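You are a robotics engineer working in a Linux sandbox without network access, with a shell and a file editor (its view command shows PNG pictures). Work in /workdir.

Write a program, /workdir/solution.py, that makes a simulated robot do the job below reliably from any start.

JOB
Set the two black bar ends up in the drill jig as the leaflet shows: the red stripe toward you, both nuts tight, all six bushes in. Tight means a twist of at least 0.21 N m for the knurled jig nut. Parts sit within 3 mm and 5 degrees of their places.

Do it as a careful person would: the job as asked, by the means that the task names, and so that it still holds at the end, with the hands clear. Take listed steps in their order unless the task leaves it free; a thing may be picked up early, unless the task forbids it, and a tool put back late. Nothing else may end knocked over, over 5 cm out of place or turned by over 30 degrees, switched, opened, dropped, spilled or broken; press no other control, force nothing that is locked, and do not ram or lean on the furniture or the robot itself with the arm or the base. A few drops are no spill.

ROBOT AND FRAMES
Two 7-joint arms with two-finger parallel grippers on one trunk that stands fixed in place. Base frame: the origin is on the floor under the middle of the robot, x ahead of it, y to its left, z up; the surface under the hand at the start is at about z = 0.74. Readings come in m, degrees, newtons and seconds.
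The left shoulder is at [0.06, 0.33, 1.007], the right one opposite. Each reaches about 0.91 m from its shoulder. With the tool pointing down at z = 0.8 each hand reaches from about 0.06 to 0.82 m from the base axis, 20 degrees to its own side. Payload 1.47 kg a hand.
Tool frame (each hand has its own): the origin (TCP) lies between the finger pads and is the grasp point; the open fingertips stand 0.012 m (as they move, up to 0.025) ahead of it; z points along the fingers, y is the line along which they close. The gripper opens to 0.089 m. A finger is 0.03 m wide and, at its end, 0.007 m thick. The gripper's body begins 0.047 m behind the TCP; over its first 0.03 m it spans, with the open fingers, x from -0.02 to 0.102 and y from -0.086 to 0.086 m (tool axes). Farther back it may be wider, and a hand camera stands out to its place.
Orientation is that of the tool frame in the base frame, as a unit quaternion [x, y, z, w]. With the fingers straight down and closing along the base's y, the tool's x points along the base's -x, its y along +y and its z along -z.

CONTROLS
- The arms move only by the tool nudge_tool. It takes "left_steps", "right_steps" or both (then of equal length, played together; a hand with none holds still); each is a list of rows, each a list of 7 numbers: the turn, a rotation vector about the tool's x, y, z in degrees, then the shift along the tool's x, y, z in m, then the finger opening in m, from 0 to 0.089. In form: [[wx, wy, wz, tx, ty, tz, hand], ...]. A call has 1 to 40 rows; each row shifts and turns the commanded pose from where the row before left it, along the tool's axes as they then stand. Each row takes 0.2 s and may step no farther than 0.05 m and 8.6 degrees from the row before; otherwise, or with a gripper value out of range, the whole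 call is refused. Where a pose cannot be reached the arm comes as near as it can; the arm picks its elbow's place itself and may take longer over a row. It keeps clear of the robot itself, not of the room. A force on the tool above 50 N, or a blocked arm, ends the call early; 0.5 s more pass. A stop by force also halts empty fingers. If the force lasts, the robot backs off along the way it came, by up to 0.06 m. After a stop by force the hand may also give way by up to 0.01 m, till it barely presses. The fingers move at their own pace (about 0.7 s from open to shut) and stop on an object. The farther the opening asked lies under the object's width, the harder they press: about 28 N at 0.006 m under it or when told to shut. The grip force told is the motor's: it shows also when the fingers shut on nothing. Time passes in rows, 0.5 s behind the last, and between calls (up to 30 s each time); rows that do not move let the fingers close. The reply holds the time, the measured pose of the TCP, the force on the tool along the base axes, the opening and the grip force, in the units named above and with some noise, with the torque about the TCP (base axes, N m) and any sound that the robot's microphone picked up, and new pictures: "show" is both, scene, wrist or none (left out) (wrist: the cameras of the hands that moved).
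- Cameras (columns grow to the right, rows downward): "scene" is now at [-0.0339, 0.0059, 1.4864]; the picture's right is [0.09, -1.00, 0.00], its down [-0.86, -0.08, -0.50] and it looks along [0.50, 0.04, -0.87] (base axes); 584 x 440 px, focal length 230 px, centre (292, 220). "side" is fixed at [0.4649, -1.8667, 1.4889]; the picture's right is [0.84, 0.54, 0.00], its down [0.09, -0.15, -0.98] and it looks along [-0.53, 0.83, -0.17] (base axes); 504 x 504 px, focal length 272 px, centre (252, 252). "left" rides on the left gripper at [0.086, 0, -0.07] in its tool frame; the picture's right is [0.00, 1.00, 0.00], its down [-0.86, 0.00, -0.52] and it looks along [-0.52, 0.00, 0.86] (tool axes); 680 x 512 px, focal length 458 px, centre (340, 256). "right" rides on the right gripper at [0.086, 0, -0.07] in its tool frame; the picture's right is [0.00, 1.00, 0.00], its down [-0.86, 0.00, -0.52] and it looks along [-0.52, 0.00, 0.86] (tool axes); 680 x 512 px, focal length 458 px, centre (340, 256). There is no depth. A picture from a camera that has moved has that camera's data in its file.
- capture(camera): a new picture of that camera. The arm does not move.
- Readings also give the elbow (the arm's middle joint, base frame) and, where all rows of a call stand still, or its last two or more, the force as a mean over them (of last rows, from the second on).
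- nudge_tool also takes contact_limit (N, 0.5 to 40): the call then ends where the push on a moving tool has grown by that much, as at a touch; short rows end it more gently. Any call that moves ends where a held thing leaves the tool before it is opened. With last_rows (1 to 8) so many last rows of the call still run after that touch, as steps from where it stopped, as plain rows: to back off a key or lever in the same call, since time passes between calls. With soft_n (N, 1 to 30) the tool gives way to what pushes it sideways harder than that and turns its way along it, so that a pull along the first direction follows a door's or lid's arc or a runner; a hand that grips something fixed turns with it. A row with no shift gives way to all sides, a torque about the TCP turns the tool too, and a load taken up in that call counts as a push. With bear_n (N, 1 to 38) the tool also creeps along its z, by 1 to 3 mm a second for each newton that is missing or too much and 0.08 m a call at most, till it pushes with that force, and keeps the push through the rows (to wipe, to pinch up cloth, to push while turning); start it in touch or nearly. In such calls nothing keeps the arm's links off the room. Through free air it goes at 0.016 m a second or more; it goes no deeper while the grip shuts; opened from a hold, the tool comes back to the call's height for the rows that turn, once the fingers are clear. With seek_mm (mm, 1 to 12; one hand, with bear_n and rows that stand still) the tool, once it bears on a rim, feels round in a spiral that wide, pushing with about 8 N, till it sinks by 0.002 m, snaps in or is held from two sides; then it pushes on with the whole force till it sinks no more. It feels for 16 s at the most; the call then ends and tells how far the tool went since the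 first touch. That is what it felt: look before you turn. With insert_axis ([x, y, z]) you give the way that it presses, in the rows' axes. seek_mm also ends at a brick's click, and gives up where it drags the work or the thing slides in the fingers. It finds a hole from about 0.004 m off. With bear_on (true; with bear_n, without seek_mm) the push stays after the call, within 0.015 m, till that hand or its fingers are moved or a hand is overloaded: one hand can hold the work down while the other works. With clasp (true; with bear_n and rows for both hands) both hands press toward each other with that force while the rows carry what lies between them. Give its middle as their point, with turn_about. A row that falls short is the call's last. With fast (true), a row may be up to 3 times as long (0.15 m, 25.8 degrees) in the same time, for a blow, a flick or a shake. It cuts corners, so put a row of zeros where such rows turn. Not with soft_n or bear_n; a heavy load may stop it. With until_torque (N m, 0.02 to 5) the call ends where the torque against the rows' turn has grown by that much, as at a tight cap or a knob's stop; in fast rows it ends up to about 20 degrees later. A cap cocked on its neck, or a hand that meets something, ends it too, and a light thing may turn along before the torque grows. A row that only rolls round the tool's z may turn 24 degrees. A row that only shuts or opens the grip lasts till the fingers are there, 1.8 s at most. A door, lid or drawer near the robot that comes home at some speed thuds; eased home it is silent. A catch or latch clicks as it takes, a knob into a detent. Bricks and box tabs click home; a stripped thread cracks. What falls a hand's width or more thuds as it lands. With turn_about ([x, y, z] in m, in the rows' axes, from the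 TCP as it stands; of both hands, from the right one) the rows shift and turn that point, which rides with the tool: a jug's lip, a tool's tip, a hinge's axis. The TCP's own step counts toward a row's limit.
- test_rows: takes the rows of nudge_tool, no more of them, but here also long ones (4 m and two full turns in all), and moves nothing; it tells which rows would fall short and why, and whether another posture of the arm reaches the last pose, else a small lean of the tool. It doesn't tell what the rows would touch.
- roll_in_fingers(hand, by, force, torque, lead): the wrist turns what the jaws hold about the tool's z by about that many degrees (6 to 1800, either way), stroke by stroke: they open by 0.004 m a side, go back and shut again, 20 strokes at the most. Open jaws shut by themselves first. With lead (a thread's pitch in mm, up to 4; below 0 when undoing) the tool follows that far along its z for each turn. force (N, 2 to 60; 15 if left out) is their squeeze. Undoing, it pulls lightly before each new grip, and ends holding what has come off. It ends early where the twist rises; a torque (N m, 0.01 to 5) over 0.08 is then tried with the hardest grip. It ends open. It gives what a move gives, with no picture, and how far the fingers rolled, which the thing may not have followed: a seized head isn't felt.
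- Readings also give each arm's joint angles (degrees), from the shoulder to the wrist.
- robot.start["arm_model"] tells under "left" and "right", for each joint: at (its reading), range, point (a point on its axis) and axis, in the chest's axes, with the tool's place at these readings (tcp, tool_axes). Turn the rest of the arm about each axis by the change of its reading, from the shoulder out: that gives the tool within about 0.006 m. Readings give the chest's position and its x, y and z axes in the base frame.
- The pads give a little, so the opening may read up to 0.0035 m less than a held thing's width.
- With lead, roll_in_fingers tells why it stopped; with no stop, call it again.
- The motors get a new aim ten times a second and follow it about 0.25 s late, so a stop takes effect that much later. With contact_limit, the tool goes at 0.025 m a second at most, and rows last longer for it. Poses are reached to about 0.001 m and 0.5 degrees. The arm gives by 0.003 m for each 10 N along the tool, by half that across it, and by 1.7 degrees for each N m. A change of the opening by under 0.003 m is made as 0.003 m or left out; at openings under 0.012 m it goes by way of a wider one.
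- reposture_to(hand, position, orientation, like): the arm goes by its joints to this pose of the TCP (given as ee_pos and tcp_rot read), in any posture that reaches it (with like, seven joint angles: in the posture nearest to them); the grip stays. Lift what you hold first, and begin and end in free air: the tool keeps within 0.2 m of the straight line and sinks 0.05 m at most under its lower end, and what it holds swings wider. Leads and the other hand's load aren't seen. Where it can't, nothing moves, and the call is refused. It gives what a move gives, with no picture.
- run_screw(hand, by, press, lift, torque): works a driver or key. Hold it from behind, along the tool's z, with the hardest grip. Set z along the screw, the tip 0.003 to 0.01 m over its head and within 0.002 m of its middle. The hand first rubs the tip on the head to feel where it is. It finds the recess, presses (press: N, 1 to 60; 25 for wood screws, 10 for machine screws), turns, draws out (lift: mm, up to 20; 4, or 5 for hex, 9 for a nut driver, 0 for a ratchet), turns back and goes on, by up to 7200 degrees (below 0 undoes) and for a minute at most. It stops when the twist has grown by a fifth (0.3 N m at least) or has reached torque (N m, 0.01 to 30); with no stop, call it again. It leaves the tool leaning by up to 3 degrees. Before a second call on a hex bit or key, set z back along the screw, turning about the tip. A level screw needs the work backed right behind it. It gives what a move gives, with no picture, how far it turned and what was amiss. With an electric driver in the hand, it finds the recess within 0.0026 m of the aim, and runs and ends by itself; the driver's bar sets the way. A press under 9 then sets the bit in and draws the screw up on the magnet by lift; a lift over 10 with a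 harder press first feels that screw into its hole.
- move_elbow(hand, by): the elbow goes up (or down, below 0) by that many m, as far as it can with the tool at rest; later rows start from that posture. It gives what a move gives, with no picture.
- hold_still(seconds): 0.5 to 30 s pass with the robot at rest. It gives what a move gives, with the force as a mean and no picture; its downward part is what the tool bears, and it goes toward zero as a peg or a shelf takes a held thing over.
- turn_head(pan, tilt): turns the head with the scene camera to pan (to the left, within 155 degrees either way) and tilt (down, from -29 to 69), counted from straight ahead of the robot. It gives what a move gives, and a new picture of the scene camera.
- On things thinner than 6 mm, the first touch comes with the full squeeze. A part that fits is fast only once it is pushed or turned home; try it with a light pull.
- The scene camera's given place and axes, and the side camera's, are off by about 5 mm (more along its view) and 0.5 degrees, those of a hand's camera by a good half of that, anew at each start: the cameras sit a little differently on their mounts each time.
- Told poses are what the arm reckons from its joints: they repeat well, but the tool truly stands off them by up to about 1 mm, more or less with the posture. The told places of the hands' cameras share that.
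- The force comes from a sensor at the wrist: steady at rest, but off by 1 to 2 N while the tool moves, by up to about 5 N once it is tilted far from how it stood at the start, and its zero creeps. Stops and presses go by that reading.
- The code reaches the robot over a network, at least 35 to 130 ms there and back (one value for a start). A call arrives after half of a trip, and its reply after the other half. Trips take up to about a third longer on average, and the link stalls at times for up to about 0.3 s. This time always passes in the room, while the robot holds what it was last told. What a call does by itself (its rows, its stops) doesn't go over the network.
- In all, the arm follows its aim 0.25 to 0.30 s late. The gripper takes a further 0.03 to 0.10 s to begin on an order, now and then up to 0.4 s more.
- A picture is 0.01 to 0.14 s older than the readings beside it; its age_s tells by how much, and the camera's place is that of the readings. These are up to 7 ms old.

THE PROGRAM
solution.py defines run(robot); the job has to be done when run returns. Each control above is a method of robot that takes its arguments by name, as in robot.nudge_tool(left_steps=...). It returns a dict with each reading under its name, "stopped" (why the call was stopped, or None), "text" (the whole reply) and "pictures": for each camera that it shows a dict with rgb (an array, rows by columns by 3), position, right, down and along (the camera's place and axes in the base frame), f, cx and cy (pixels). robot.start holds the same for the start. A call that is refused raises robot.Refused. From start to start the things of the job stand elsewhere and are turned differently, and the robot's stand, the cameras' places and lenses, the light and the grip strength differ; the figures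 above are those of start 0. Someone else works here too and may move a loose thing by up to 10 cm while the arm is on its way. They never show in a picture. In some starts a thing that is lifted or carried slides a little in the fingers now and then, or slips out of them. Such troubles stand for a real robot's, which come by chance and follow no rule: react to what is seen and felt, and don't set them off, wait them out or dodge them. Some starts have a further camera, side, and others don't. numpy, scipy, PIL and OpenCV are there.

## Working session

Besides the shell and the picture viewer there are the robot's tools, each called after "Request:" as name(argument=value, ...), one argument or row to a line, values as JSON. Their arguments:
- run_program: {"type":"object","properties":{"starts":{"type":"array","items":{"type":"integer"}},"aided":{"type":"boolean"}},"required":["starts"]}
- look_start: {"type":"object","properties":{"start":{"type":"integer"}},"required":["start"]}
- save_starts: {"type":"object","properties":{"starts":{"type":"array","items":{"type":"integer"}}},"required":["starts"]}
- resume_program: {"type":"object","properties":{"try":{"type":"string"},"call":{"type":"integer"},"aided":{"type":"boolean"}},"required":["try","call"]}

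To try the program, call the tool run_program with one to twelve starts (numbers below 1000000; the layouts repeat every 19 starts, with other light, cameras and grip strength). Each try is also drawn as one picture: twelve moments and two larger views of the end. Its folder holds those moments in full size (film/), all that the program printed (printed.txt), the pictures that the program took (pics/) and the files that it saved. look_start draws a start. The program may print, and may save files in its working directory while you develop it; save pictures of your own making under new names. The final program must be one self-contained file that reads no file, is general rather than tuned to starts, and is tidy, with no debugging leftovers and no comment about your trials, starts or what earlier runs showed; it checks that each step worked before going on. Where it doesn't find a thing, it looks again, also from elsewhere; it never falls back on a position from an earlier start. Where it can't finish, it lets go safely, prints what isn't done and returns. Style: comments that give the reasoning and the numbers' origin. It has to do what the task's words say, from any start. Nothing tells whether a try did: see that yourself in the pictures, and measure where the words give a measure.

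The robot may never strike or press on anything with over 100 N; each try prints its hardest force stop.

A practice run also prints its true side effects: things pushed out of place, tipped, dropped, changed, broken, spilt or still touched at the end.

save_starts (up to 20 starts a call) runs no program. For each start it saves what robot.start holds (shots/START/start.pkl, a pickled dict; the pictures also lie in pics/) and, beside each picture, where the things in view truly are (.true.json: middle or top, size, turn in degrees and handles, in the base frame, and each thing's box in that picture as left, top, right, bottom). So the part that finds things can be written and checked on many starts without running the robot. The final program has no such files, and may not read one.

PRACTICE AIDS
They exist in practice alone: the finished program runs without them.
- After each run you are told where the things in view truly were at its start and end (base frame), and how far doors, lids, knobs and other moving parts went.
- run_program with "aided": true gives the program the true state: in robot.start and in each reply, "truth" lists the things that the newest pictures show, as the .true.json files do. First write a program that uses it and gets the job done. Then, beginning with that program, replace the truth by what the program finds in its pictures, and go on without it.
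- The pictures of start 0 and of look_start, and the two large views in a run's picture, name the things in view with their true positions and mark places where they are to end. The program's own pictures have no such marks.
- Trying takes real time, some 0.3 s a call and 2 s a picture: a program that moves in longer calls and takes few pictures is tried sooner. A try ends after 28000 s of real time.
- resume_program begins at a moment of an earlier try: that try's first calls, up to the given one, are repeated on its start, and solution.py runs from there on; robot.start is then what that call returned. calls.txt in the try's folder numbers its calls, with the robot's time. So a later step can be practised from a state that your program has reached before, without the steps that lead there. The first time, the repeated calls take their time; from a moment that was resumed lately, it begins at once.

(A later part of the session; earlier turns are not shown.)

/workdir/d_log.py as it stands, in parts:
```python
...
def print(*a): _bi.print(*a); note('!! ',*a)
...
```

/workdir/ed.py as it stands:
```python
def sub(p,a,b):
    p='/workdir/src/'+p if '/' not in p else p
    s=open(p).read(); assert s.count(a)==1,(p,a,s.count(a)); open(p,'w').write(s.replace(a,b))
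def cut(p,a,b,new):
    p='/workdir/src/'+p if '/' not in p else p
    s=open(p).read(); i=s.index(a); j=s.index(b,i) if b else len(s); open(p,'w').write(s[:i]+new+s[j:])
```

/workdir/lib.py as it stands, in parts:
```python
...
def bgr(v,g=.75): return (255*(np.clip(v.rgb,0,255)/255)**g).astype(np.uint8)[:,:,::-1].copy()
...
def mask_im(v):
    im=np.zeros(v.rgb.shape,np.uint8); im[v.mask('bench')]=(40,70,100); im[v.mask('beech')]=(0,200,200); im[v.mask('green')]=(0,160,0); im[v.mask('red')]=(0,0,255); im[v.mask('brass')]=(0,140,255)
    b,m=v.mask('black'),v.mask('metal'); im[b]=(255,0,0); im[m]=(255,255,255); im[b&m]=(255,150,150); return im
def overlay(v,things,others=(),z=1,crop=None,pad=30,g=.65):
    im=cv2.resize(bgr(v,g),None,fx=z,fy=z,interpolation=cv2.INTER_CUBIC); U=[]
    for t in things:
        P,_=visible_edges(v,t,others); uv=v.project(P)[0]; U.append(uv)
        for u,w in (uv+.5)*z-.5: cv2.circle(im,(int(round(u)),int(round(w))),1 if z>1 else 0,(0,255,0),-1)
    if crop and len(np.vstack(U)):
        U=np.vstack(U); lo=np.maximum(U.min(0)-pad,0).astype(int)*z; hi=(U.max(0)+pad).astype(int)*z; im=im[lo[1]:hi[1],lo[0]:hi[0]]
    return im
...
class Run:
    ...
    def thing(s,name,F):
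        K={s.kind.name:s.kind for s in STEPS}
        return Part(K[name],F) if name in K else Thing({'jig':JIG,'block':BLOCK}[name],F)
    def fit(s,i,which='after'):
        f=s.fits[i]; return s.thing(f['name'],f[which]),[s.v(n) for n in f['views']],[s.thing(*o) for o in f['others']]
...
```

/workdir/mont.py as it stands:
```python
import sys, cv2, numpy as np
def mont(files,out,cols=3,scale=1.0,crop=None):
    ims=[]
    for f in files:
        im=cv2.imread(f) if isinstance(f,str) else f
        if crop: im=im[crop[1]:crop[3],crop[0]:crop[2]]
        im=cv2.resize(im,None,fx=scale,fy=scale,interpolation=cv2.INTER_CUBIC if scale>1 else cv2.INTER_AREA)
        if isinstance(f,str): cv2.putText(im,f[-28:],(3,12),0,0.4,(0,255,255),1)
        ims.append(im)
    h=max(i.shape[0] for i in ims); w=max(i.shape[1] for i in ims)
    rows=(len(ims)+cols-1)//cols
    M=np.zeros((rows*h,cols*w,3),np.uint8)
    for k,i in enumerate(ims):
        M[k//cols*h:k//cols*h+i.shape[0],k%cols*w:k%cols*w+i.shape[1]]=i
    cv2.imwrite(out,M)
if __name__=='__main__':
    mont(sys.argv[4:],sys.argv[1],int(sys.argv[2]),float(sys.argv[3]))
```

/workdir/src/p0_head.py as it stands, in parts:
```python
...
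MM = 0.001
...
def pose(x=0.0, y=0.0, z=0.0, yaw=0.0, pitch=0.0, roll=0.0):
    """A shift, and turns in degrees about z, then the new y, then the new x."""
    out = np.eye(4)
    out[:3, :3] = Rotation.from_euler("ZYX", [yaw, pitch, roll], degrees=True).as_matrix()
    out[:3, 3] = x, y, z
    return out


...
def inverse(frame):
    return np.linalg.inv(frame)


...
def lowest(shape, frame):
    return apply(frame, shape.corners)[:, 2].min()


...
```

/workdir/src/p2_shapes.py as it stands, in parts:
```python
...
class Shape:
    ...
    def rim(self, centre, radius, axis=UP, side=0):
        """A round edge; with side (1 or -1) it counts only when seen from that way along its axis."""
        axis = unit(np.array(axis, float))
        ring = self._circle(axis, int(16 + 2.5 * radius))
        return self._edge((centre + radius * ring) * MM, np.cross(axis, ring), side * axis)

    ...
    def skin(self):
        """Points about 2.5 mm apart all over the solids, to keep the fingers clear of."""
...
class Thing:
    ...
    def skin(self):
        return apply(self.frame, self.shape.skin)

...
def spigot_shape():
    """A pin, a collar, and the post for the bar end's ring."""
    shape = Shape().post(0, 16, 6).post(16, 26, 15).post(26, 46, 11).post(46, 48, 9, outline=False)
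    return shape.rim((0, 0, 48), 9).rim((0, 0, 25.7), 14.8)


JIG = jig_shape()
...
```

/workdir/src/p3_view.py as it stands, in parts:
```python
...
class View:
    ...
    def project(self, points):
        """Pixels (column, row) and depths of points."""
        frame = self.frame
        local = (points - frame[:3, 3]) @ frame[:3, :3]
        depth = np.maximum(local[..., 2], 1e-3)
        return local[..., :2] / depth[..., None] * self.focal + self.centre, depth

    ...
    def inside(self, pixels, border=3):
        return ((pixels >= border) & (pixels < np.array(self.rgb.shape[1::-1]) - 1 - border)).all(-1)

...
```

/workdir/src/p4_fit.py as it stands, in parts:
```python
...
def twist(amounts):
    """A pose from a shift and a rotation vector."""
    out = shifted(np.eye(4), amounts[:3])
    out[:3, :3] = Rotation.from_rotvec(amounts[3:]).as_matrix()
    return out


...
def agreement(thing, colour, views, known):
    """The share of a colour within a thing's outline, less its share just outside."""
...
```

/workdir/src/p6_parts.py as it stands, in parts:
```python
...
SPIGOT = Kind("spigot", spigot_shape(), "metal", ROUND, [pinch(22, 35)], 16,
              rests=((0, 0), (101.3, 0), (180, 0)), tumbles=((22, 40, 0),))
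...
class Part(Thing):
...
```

```bash
cd /workdir && for s in 33 34 44; do echo "--- $s"; grep -E "^(==|!!|   stock|   seen|   mouth|   home|   gave)|left the tool|heard" runs/016_start$s/log.txt | grep -v "== insert" | awk '/left the tool/{n=26} n>0{print; n--}' | cut -c1-220 | sed -E "s/STOP stopped.*held thing left the tool.*(heard.{12}).*/LEFT \1/; s/\[\('bridge plate.*'nut', \[[-0-9, ]*\]\)/.../"; done; grep stock runs/016_start33/log.txt | sed -E "s/.*'nut', \[[-0-9, ]*\]\)/.../"; grep stock runs/016_start34/log.txt | sed -E "s/.*'nut', \[[-0-9, ]*\]\)/.../"
```

```text
--- 33
   c38 r nudge4  t87 [242.1 283.7 899.3] F [ 0.2 -0.3 -0.3] w15.2 q3 1 STOP stopped in row 4 (right hand): the held thing left the tool; the commanded pose is now the measured one 
!!  Trying to put in the left spigot: the spigot has left the fingers.
== free_hand
== survey
   stock [('bridge plate', [339, 189, 740]), ('bar end', [407, 399, 740]), ('bar end', [440, -69, 741]), ('sleeve', [566, 328, 740]), ('sleeve', [392, 332, 740]), ('saddle', [372, 20, 740]), ('saddle', [568, 195, 740]), 
== reach_for spigot[242.4 286.  746. ]
   mouth -5.28 [-0.1 -0.4 -1.9]
   home -0.88 [-3.1 -1.6  3.6]
   seen 0.71 [-0.68 -0.03  0.29] [-0.2  0.4 -0. ]
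== carry_out put in the right spigot
== reach_for spigot[243.4 -14.  746. ]
   c87 r repos  t175 [398.2 111.3 915. ] F [-0.1 -0.5 -1.8] w15.2 q3 2 LEFT heard': 'thud', '
!!  Trying to put in the right spigot: the spigot has left the fingers.
== free_hand
== survey
   stock [('bridge plate', [336, 190, 740]), ('bar end', [407, 399, 740]), ('bar end', [440, -69, 740]), ('sleeve', [567, 328, 740]), ('sleeve', [392, 332, 740]), ('saddle', [567, 195, 740]), ('saddle', [372, 20, 740]), 
!!  Trying to put in the right spigot: none is to be seen.
== free_hand
== survey
   stock [('bridge plate', [335, 191, 740]), ('bar end', [407, 400, 740]), ('bar end', [439, -69, 740]), ('sleeve', [392, 332, 740]), ('sleeve', [567, 329, 740]), ('saddle', [568, 195, 740]), ('saddle', [372, 20, 740]), 
!!  Trying to put in the right spigot: none is to be seen.
== free_hand
== survey
   stock [('bridge plate', [336, 190, 740]), ('bar end', [407, 398, 740]), ('bar end', [440, -70, 740]), ('sleeve', [566, 328, 740]), ('sleeve', [394, 331, 740]), ('saddle', [568, 194, 741]), ('saddle', [372, 19, 740]), 
!!  Trying to put in the right spigot: none is to be seen.
== free_hand
== survey
   stock [('bridge plate', [335, 190, 740]), ('bar end', [407, 399, 740]), ('bar end', [440, -69, 740]), ('sleeve', [566, 328, 740]), ('sleeve', [392, 332, 740]), ('saddle', [568, 195, 740]), ('saddle', [372, 20, 740]), 
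!!  Trying to put in the right spigot: none is to be seen.
== free_hand
== survey
   stock [('bridge plate', [336, 190, 740]), ('bar end', [406, 399, 740]), ('bar end', [440, -69, 740]), ('sleeve', [567, 328, 740]), ('sleeve', [391, 332, 740]), ('saddle', [372, 20, 740]), ('saddle', [568, 195, 740]), 
!!  Trying to put in the right spigot: none is to be seen.
== free_hand
== survey
   stock [('bridge plate', [336, 191, 740]), ('bar end', [407, 400, 740]), ('bar end', [439, -70, 740]), ('sleeve', [391, 332, 740]), ('sleeve', [567, 329, 740]), ('saddle', [568, 195, 740]), ('saddle', [372, 20, 740]), 
!!  Trying to put in the right spigot: none is to be seen.
--- 34
   c29 l nudge4  t65 [347.6 244.1 889.9] F [ 0.   0.5 -0.4] w15.2 q3 41 STOP stopped in row 4 (left hand): the held thing left the tool; the commanded pose is now the measured one 
!!  Trying to put in the left spigot: the spigot has left the fingers.
== free_hand
== survey
   stock [('bridge plate', [447, 74, 740]), ('bar end', [420, -158, 740]), ('bar end', [608, 357, 741]), ('sleeve', [442, -95, 740]), ('sleeve', [687, 128, 740]), ('saddle', [530, 269, 741]), ('saddle', [378, -221, 740])
== reach_for spigot[349.5 245.9 746.2]
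   mouth -5.66 [-0.1  0.2 -1.4]
   home 1.24 [0.1 0.7 0.3]
   seen 0.79 [-0.11  0.1   0.65] [-0.1 -0.  -0. ]
== carry_out put in the right spigot
== reach_for spigot[340.3 -54.  746.2]
   mouth -4.99 [ 0.  -2.3 -0.4]
   home 0.31 [-1.  -1.3  4.8]
   seen 0.8 [ 0.01 -0.1   0.2 ] [-0.  -0.2 -0. ]
== carry_out put in the left saddle
== reach_for saddle[530.3 268.6 740.9]
   mouth -4.25 [ 0.2  0.5 -0.3]
   home 0.85 [-4.4  1.3  8.9]
   seen 0.92 [-0.07  0.03 -0.35] [-0.1 -0.1 -0.1]
== carry_out put in the right saddle
== reach_for saddle[ 378.  -220.5  740. ]
   mouth -5.09 [ 0.3  0.5 -0.4]
   home 1.61 [-3.4  1.7  9.1]
   seen 0.91 [-0.42 -0.14 -0.05] [-0.1 -0.3 -0. ]
== carry_out put in the left bar end
== move_aside nut[670.1   0.  740. ]
--- 44
   c415 r nudge5  t1045 [363.7 -69.4 807. ] F [0.2 0.  0.4] w5.1 q3 6 STOP stopped in row 5 (right hand): the held thing left the tool; the commanded pose is now the measured one 
!!  Trying to put in the right small bush: the small bush has left the fingers.
== free_hand
== survey
   stock []
== reach_for small bush[355.4 -69.  751.3]
   mouth -5.0 [ 0.4 -0.6  0.3]
   home -0.1 [-1.2  0.4  5.4]
   seen 0.9 [ 0.29  0.34 -0.58] [ 0.1 -0.2 -0. ]
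== carry_out put in the left middle bush
== reach_for middle bush[356.8  91.  751.3]
   mouth -5.13 [ 0.2 -0.6  0. ]
   home -0.43 [-1.9  0.8  5.9]
   seen 0.54 [ 0.16  0.15 -0.67] [-1.1 -0.   0. ]
== carry_out put in the right middle bush
== reach_for middle bush[355.7 -29.  751.3]
   mouth -5.1 [ 0.6 -0.5  0.2]
   home -0.2 [-2.5  1.2  7.3]
   seen 0.63 [ 0.03  0.41 -0.74] [-0.8  0.4 -0. ]
== carry_out put in the left large bush
== reach_for large bush[356.5  51.  751.3]
   mouth -4.61 [ 0.7 -0.8  0.1]
   home -0.11 [-1.   0.1  5.9]
   seen 0.71 [ 0.17  0.18 -0.22] [-0.6  0.6 -0. ]
== carry_out put in the right large bush
== reach_for large bush[356.1  11.  751.3]
...]
...]
...]
...]
...]
...]
...]
...]
...]
...]
```

View /workdir/runs/016_start33/film.png

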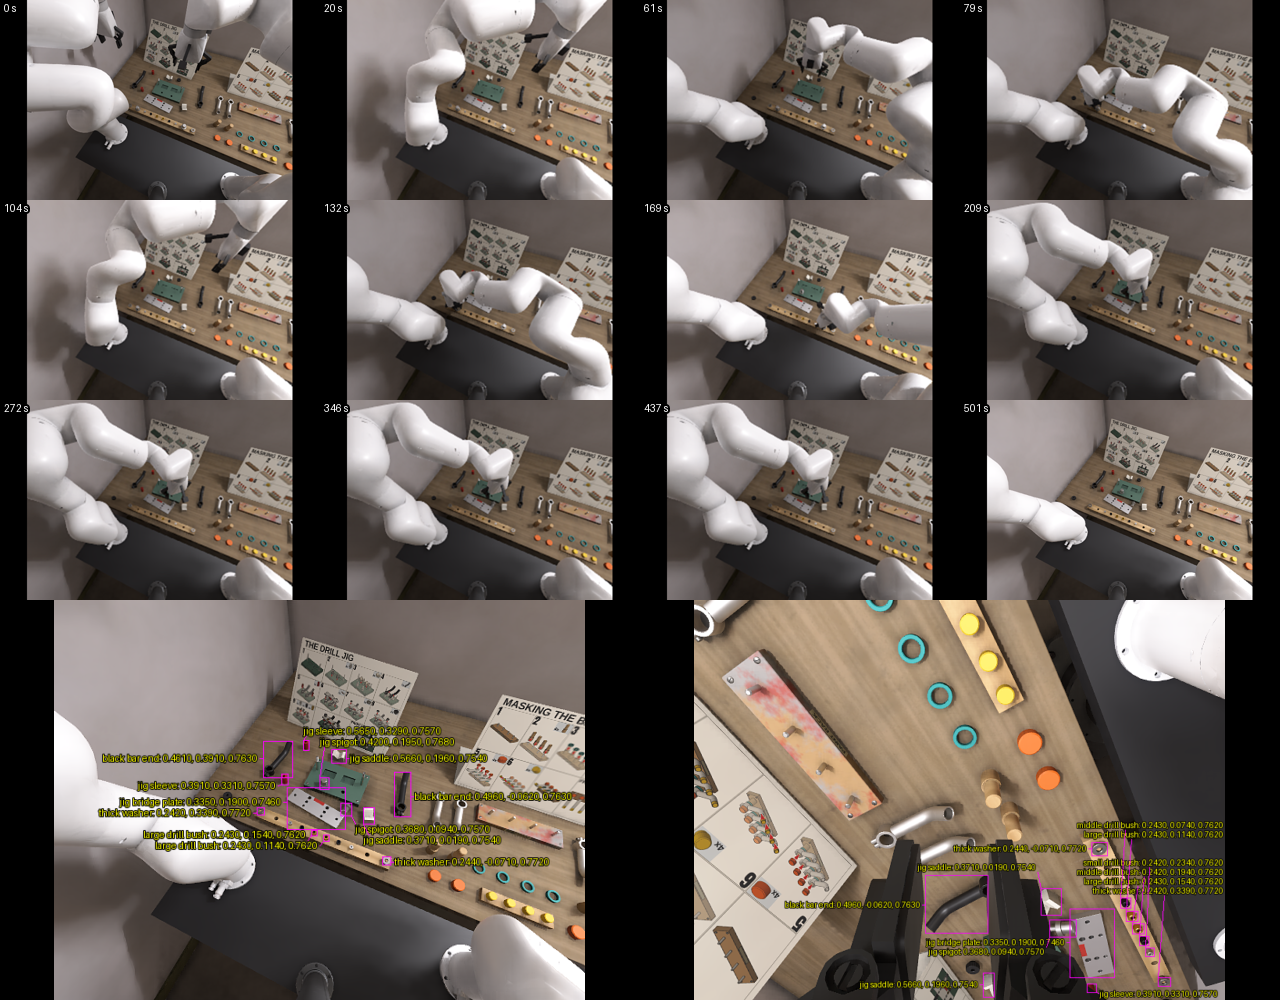

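```bash
cd /workdir && export OPENBLAS_NUM_THREADS=1 && awk '/carry_out put in the right spigot/{f=1} f' runs/016_start33/log.txt | grep -E "repos|find_block|!!" | cut -c1-100 | head -40; cat > t11.py <<'E'
from lib import *
R=Run('016_start33'); ims=[]
P=np.array([.368,.094,.757])
for n in range(len(R.raw)):
    v=R.v(n); uv,d=v.project(P)
    if n>24 and n<48 and v.inside(uv,20):
        h=int(.05*v.focal/d); im=cv2.getRectSubPix(bgr(v,1),(2*h,2*h),tuple(map(float,uv))); im=cv2.resize(im,(300,300),interpolation=cv2.INTER_CUBIC); cv2.putText(im,str(n),(3,15),0,.5,(0,255,255)); ims.append(im)
mont(ims,'v/a.png',6)
E
python3 t11.py
```

```text
   c77 r repos  t159 [243.2 -14.1 910.3] F [ 0.2 -0.4 -0.2] w28.8 q3 2  
   c87 r repos  t175 [398.2 111.3 915. ] F [-0.1 -0.5 -1.8] w15.2 q3 2 STOP stopped (right hand): th
!!  Trying to put in the right spigot: the spigot has left the fingers.
   c89 r repos  t178 [ 300.  -420.1 1150. ] F [ 0.2 -0.5 -0.2] w22.1 q3 1  
   c91 l repos  t182 [ 470.   406.1 1080.1] F [-0.2  0.1  0. ] w88.8 q3 -2  
   c93 l repos  t186 [ 470.6   81.6 1079.9] F [-0.6  0.   0. ] w88.8 q3 5  
   c95 l repos  t192 [ 469.7  -50.2 1080.6] F [-0.3 -0.1 -0.6] w88.8 q3 -2  
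   c97 l repos  t194 [ 470.5  200.6 1080. ] F [-0.4  0.  -0.8] w88.8 q3 -4  
  f80 find_block block v[26, 27, 28, 29] share 0.59 moved [ 0.97 -0.    0.08 -0.    0.    0.16]
   c99 l repos  t210 [367.   93.9 880. ] F [-0.5  0.  -0.5] w88.8 q3 -1  
   c101 l repos  t213 [367.1  94.2 880. ] F [-0.3 -0.1 -0.5] w88.8 q3 3  
   c103 l repos  t217 [367.   94.2 879.9] F [-0.5  0.3 -0.8] w88.8 q3 3  
!!  Trying to put in the right spigot: none is to be seen.
   c108 l repos  t228 [ 470.3  406.1 1080.2] F [-0.6  0.1 -0.5] w88.8 q3 -3  
   c110 l repos  t230 [ 469.5   79.3 1079.9] F [-1.   0.2 -0.4] w88.8 q3 4  
   c112 l repos  t235 [ 469.7  -50.1 1079.6] F [-0.5  0.1 -0.6] w88.8 q3 -1  
   c114 l repos  t238 [ 469.9  200.3 1080. ] F [-0.3  0.3 -0.1] w88.8 q3 -1  
   c116 l repos  t244 [ 599.7  406.2 1079.9] F [-0.7 -0.2 -0.5] w88.8 q3 1  
   c118 l repos  t246 [ 600.5   81.2 1079.7] F [-0.4  0.2 -0.5] w88.8 q3 1  
   c120 l repos  t252 [ 599.8  200.1 1080.3] F [-0.3  0.  -0.7] w88.8 q3 0  
  f122 find_block block v[33, 34, 35, 36, 37, 38, 39] share 0.54 moved [ 0.65 -0.   -0.11 -0.    0. 
   c122 l repos  t272 [365.   94.9 879.8] F [-0.4  0.  -0.7] w88.8 q3 1  
   c124 l repos  t276 [365.8  94.9 880. ] F [-0.5 -0.1 -0.9] w88.8 q3 1  
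   c126 l repos  t280 [365.3  94.7 880. ] F [-0.5  0.  -0.5] w88.8 q3 2  
!!  Trying to put in the right spigot: none is to be seen.
   c131 l repos  t291 [ 470.2  405.6 1080.1] F [-0.7 -0.1 -0.6] w88.8 q3 -2  
   c133 l repos  t294 [ 470.4   81.2 1080. ] F [-0.5  0.4 -0.7] w88.8 q3 1  
   c135 l repos  t300 [ 470.  -50. 1080.] F [-0.6  0.1 -0.6] w88.8 q3 -3  
   c137 l repos  t303 [ 469.7  200.2 1080.5] F [-0.4 -0.1 -0.7] w88.8 q3 -6  
   c139 l repos  t309 [ 329.7  405.6 1080.1] F [-0.7  0.2 -0.6] w88.8 q3 1  
   c141 l repos  t312 [ 329.9   80.3 1080.2] F [-0.4  0.2 -0.7] w88.8 q3 19  
   c143 l repos  t318 [ 330.2  -49.4 1079.6] F [-0.5 -0.1 -0.8] w88.8 q3 1  
   c145 l repos  t321 [ 329.5  201.4 1080.2] F [-0.4  0.2 -0.6] w88.8 q3 -0  
  f161 find_block block v[43, 44, 45, 46, 47, 48, 49, 50] share 0.54 moved [ 1.07 -0.    0.59 -0.   
   c147 l repos  t346 [369.4  93.5 879.8] F [-0.8 -0.1 -0.6] w88.8 q3 -3  
   c149 l repos  t350 [369.2  93.4 880. ] F [-0.8  0.  -0.4] w88.8 q3 1  
   c151 l repos  t354 [368.9  93.6 879.9] F [-0.9 -0.2 -0.7] w88.8 q3 5  
!!  Trying to put in the right spigot: none is to be seen.
   c156 l repos  t364 [ 470.1  406.  1080.1] F [-0.8 -0.2 -0.5] w88.8 q3 -2  
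   c158 l repos  t367 [ 470.    80.2 1079.8] F [-0.7  0.2 -0.7] w88.8 q3 3  
```

View /workdir/v/a.png

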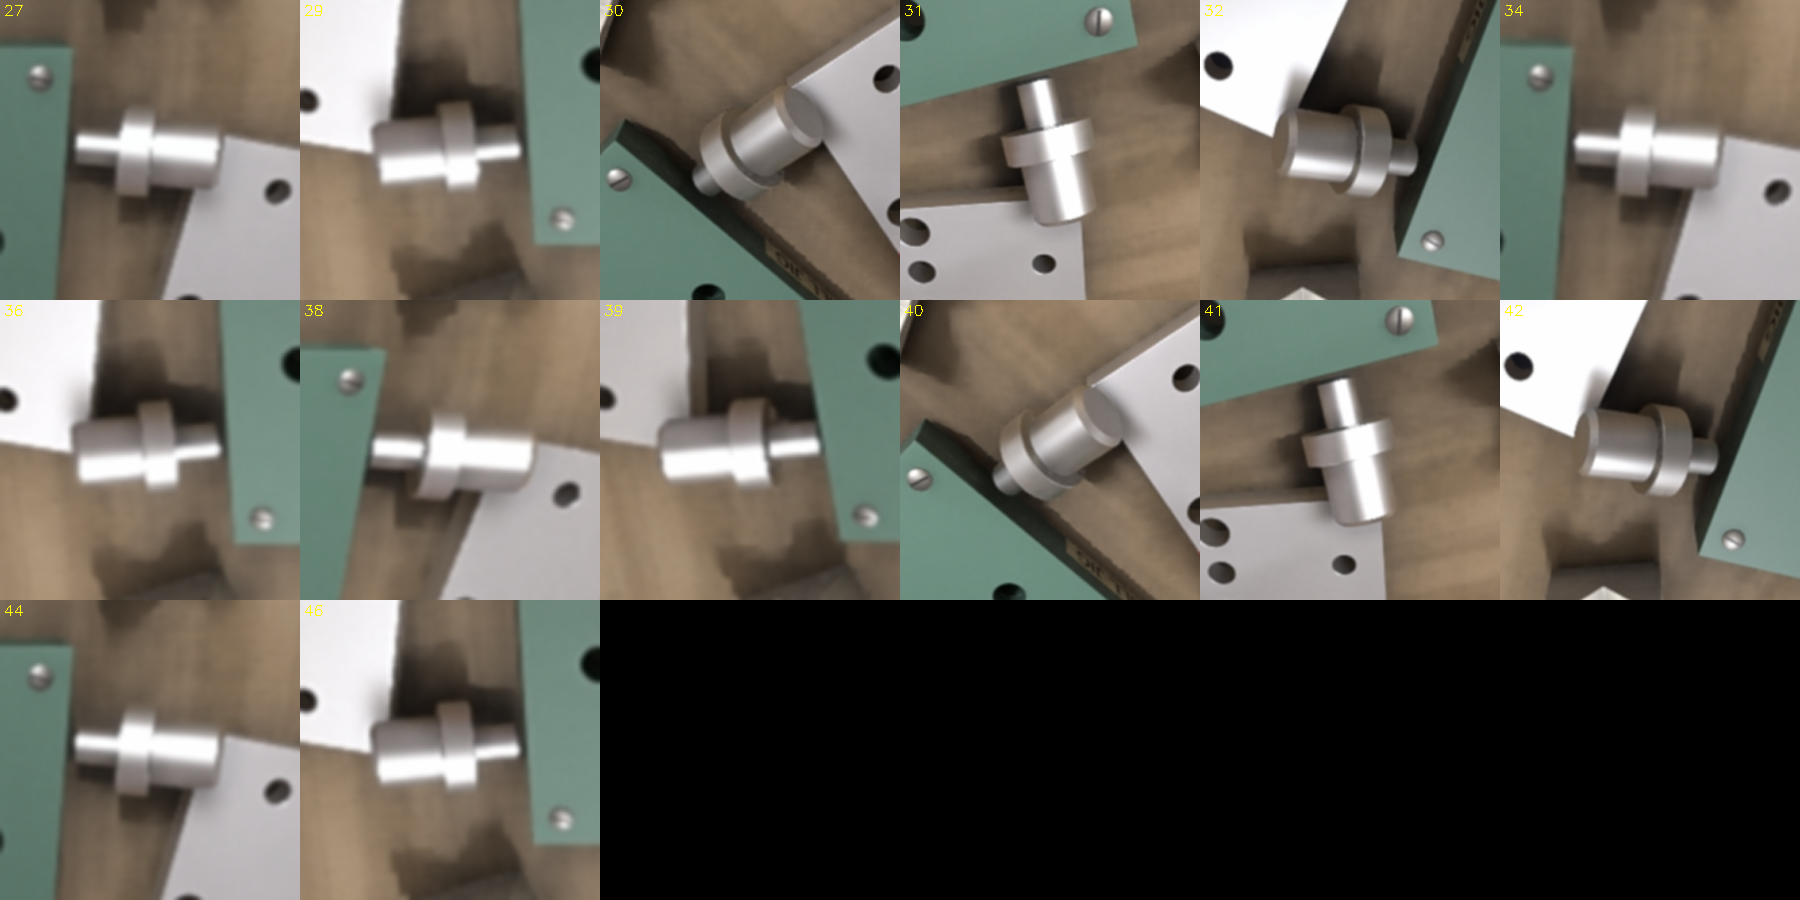

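```bash
cd /workdir && export OPENBLAS_NUM_THREADS=1 && cp -r src src_v3 && python3 - <<'E'
from ed import *
sub('p2_shapes.py','''    return shape.rim((0, 0, 48), 9).rim((0, 0, 25.7), 14.8)
''','''    shape.rim((0, 0, 48), 9).rim((0, 0, 25.7), 14.8)
    return shape.rim((0, 0, 46), 11, side=-1).rim((0, 0, 16.3), 14.8, side=-1).rim((0, 0, 0), 5.3, side=-1)
''')
E
cat > t11.py <<'E'
from lib import *
R=Run('016_start33'); f=[f for f in R.fits if f['who']=='find' and f['name']=='spigot']
for x in f[:14]: print(x['views'],(x['after'][:3,3]*1e3).round(),x['after'][:3,2].round(2),round(x['share'],2))
V=[R.v(n) for n in (30,31,32)]; known=[R.thing(*o) for o in f[0]['others']]
part=Part(SPIGOT,f[0]['after'])
def puzzle(part,starts,views,known):
    middle=pose(*part.shape.skin.mean(0)); random=np.random.default_rng(0)
    def rate(frame):
        part.frame=frame; share=fit(part,views,(4,4,4,12,12,12),known,pivot=frame@middle,reach=12)
        a=agreement(part,part.kind.colour,views,known)
        return share*a,part.frame,share,a
    tried=[rate(s) for s in starts]
    for spread in np.linspace(1,.2,60):
        tried.sort(key=lambda t:-t[0])
        frame=tried[random.integers(min(3,len(tried)))][1]
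        tried.append(rate(frame@middle@twist(spread*random.normal(size=6)*np.repeat([4*MM,.5],3))@inverse(middle)))
        if tried[-1][0]>tried[0][0]+.02: print(round(spread,2),np.round(tried[-1][2:],2),tried[-1][1][:3,2].round(2))
    s,part.frame=max(tried,key=lambda t:t[0])[:2]; return s
t0=time.time(); print(puzzle(part,[x['after'] for x in f if x['views'][0]==26],V,known),time.time()-t0,part.skin.mean(0),lowest(part.shape,part.frame))
mont([overlay(v,[part],known,4,True,25) for v in V]+[cv2.resize(mask_im(v),None,fx=.8,fy=.8) for v in V],'v/a.png',3)
E
python3 t11.py
```

```text
[26, 27, 28, 29] [373.  97. 743.] [ 0.02 -0.08  1.  ] 0.35
[26, 27, 28, 29] [ 539. -251.  740.] [0.09 0.03 1.  ] 0.4
[26, 27, 28, 29] [ 538. -182.  739.] [0.07 0.01 1.  ] 0.43
[26, 27, 28, 29] [ 764. -218.  740.] [-0.01  0.    1.  ] 0.29
[26, 27, 28, 29] [393.  98. 759.] [-0.97 -0.16 -0.18] 0.46
[26, 27, 28, 29] [ 522. -238.  759.] [-0.95 -0.28 -0.17] 0.34
[26, 27, 28, 29] [ 436. -176.  760.] [ 0.96 -0.21 -0.2 ] 0.45
[26, 27, 28, 29] [369.  93. 788.] [-0.01 -0.04 -1.  ] 0.45
[26, 27, 28, 29] [ 541. -252.  788.] [-0.02  0.   -1.  ] 0.38
[26, 27, 28, 29] [ 541. -184.  788.] [-0.02  0.01 -1.  ] 0.43
[26, 27, 28, 29] [ 771. -217.  788.] [-0.01 -0.01 -1.  ] 0.25
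[30, 31, 32] [365.  91. 740.] [0.02 0.01 1.  ] 0.29
[30, 31, 32] [394.  94. 758.] [-0.99 -0.05 -0.15] 0.23
[30, 31, 32] [365.  92. 789.] [-0.   -0.03 -1.  ] 0.39
0.93 [0.82 0.79] [-0.95  0.02  0.3 ]
0.6619524380449265 6.579925775527954 [0.3655 0.094  0.7576] 0.7402313046387861
```

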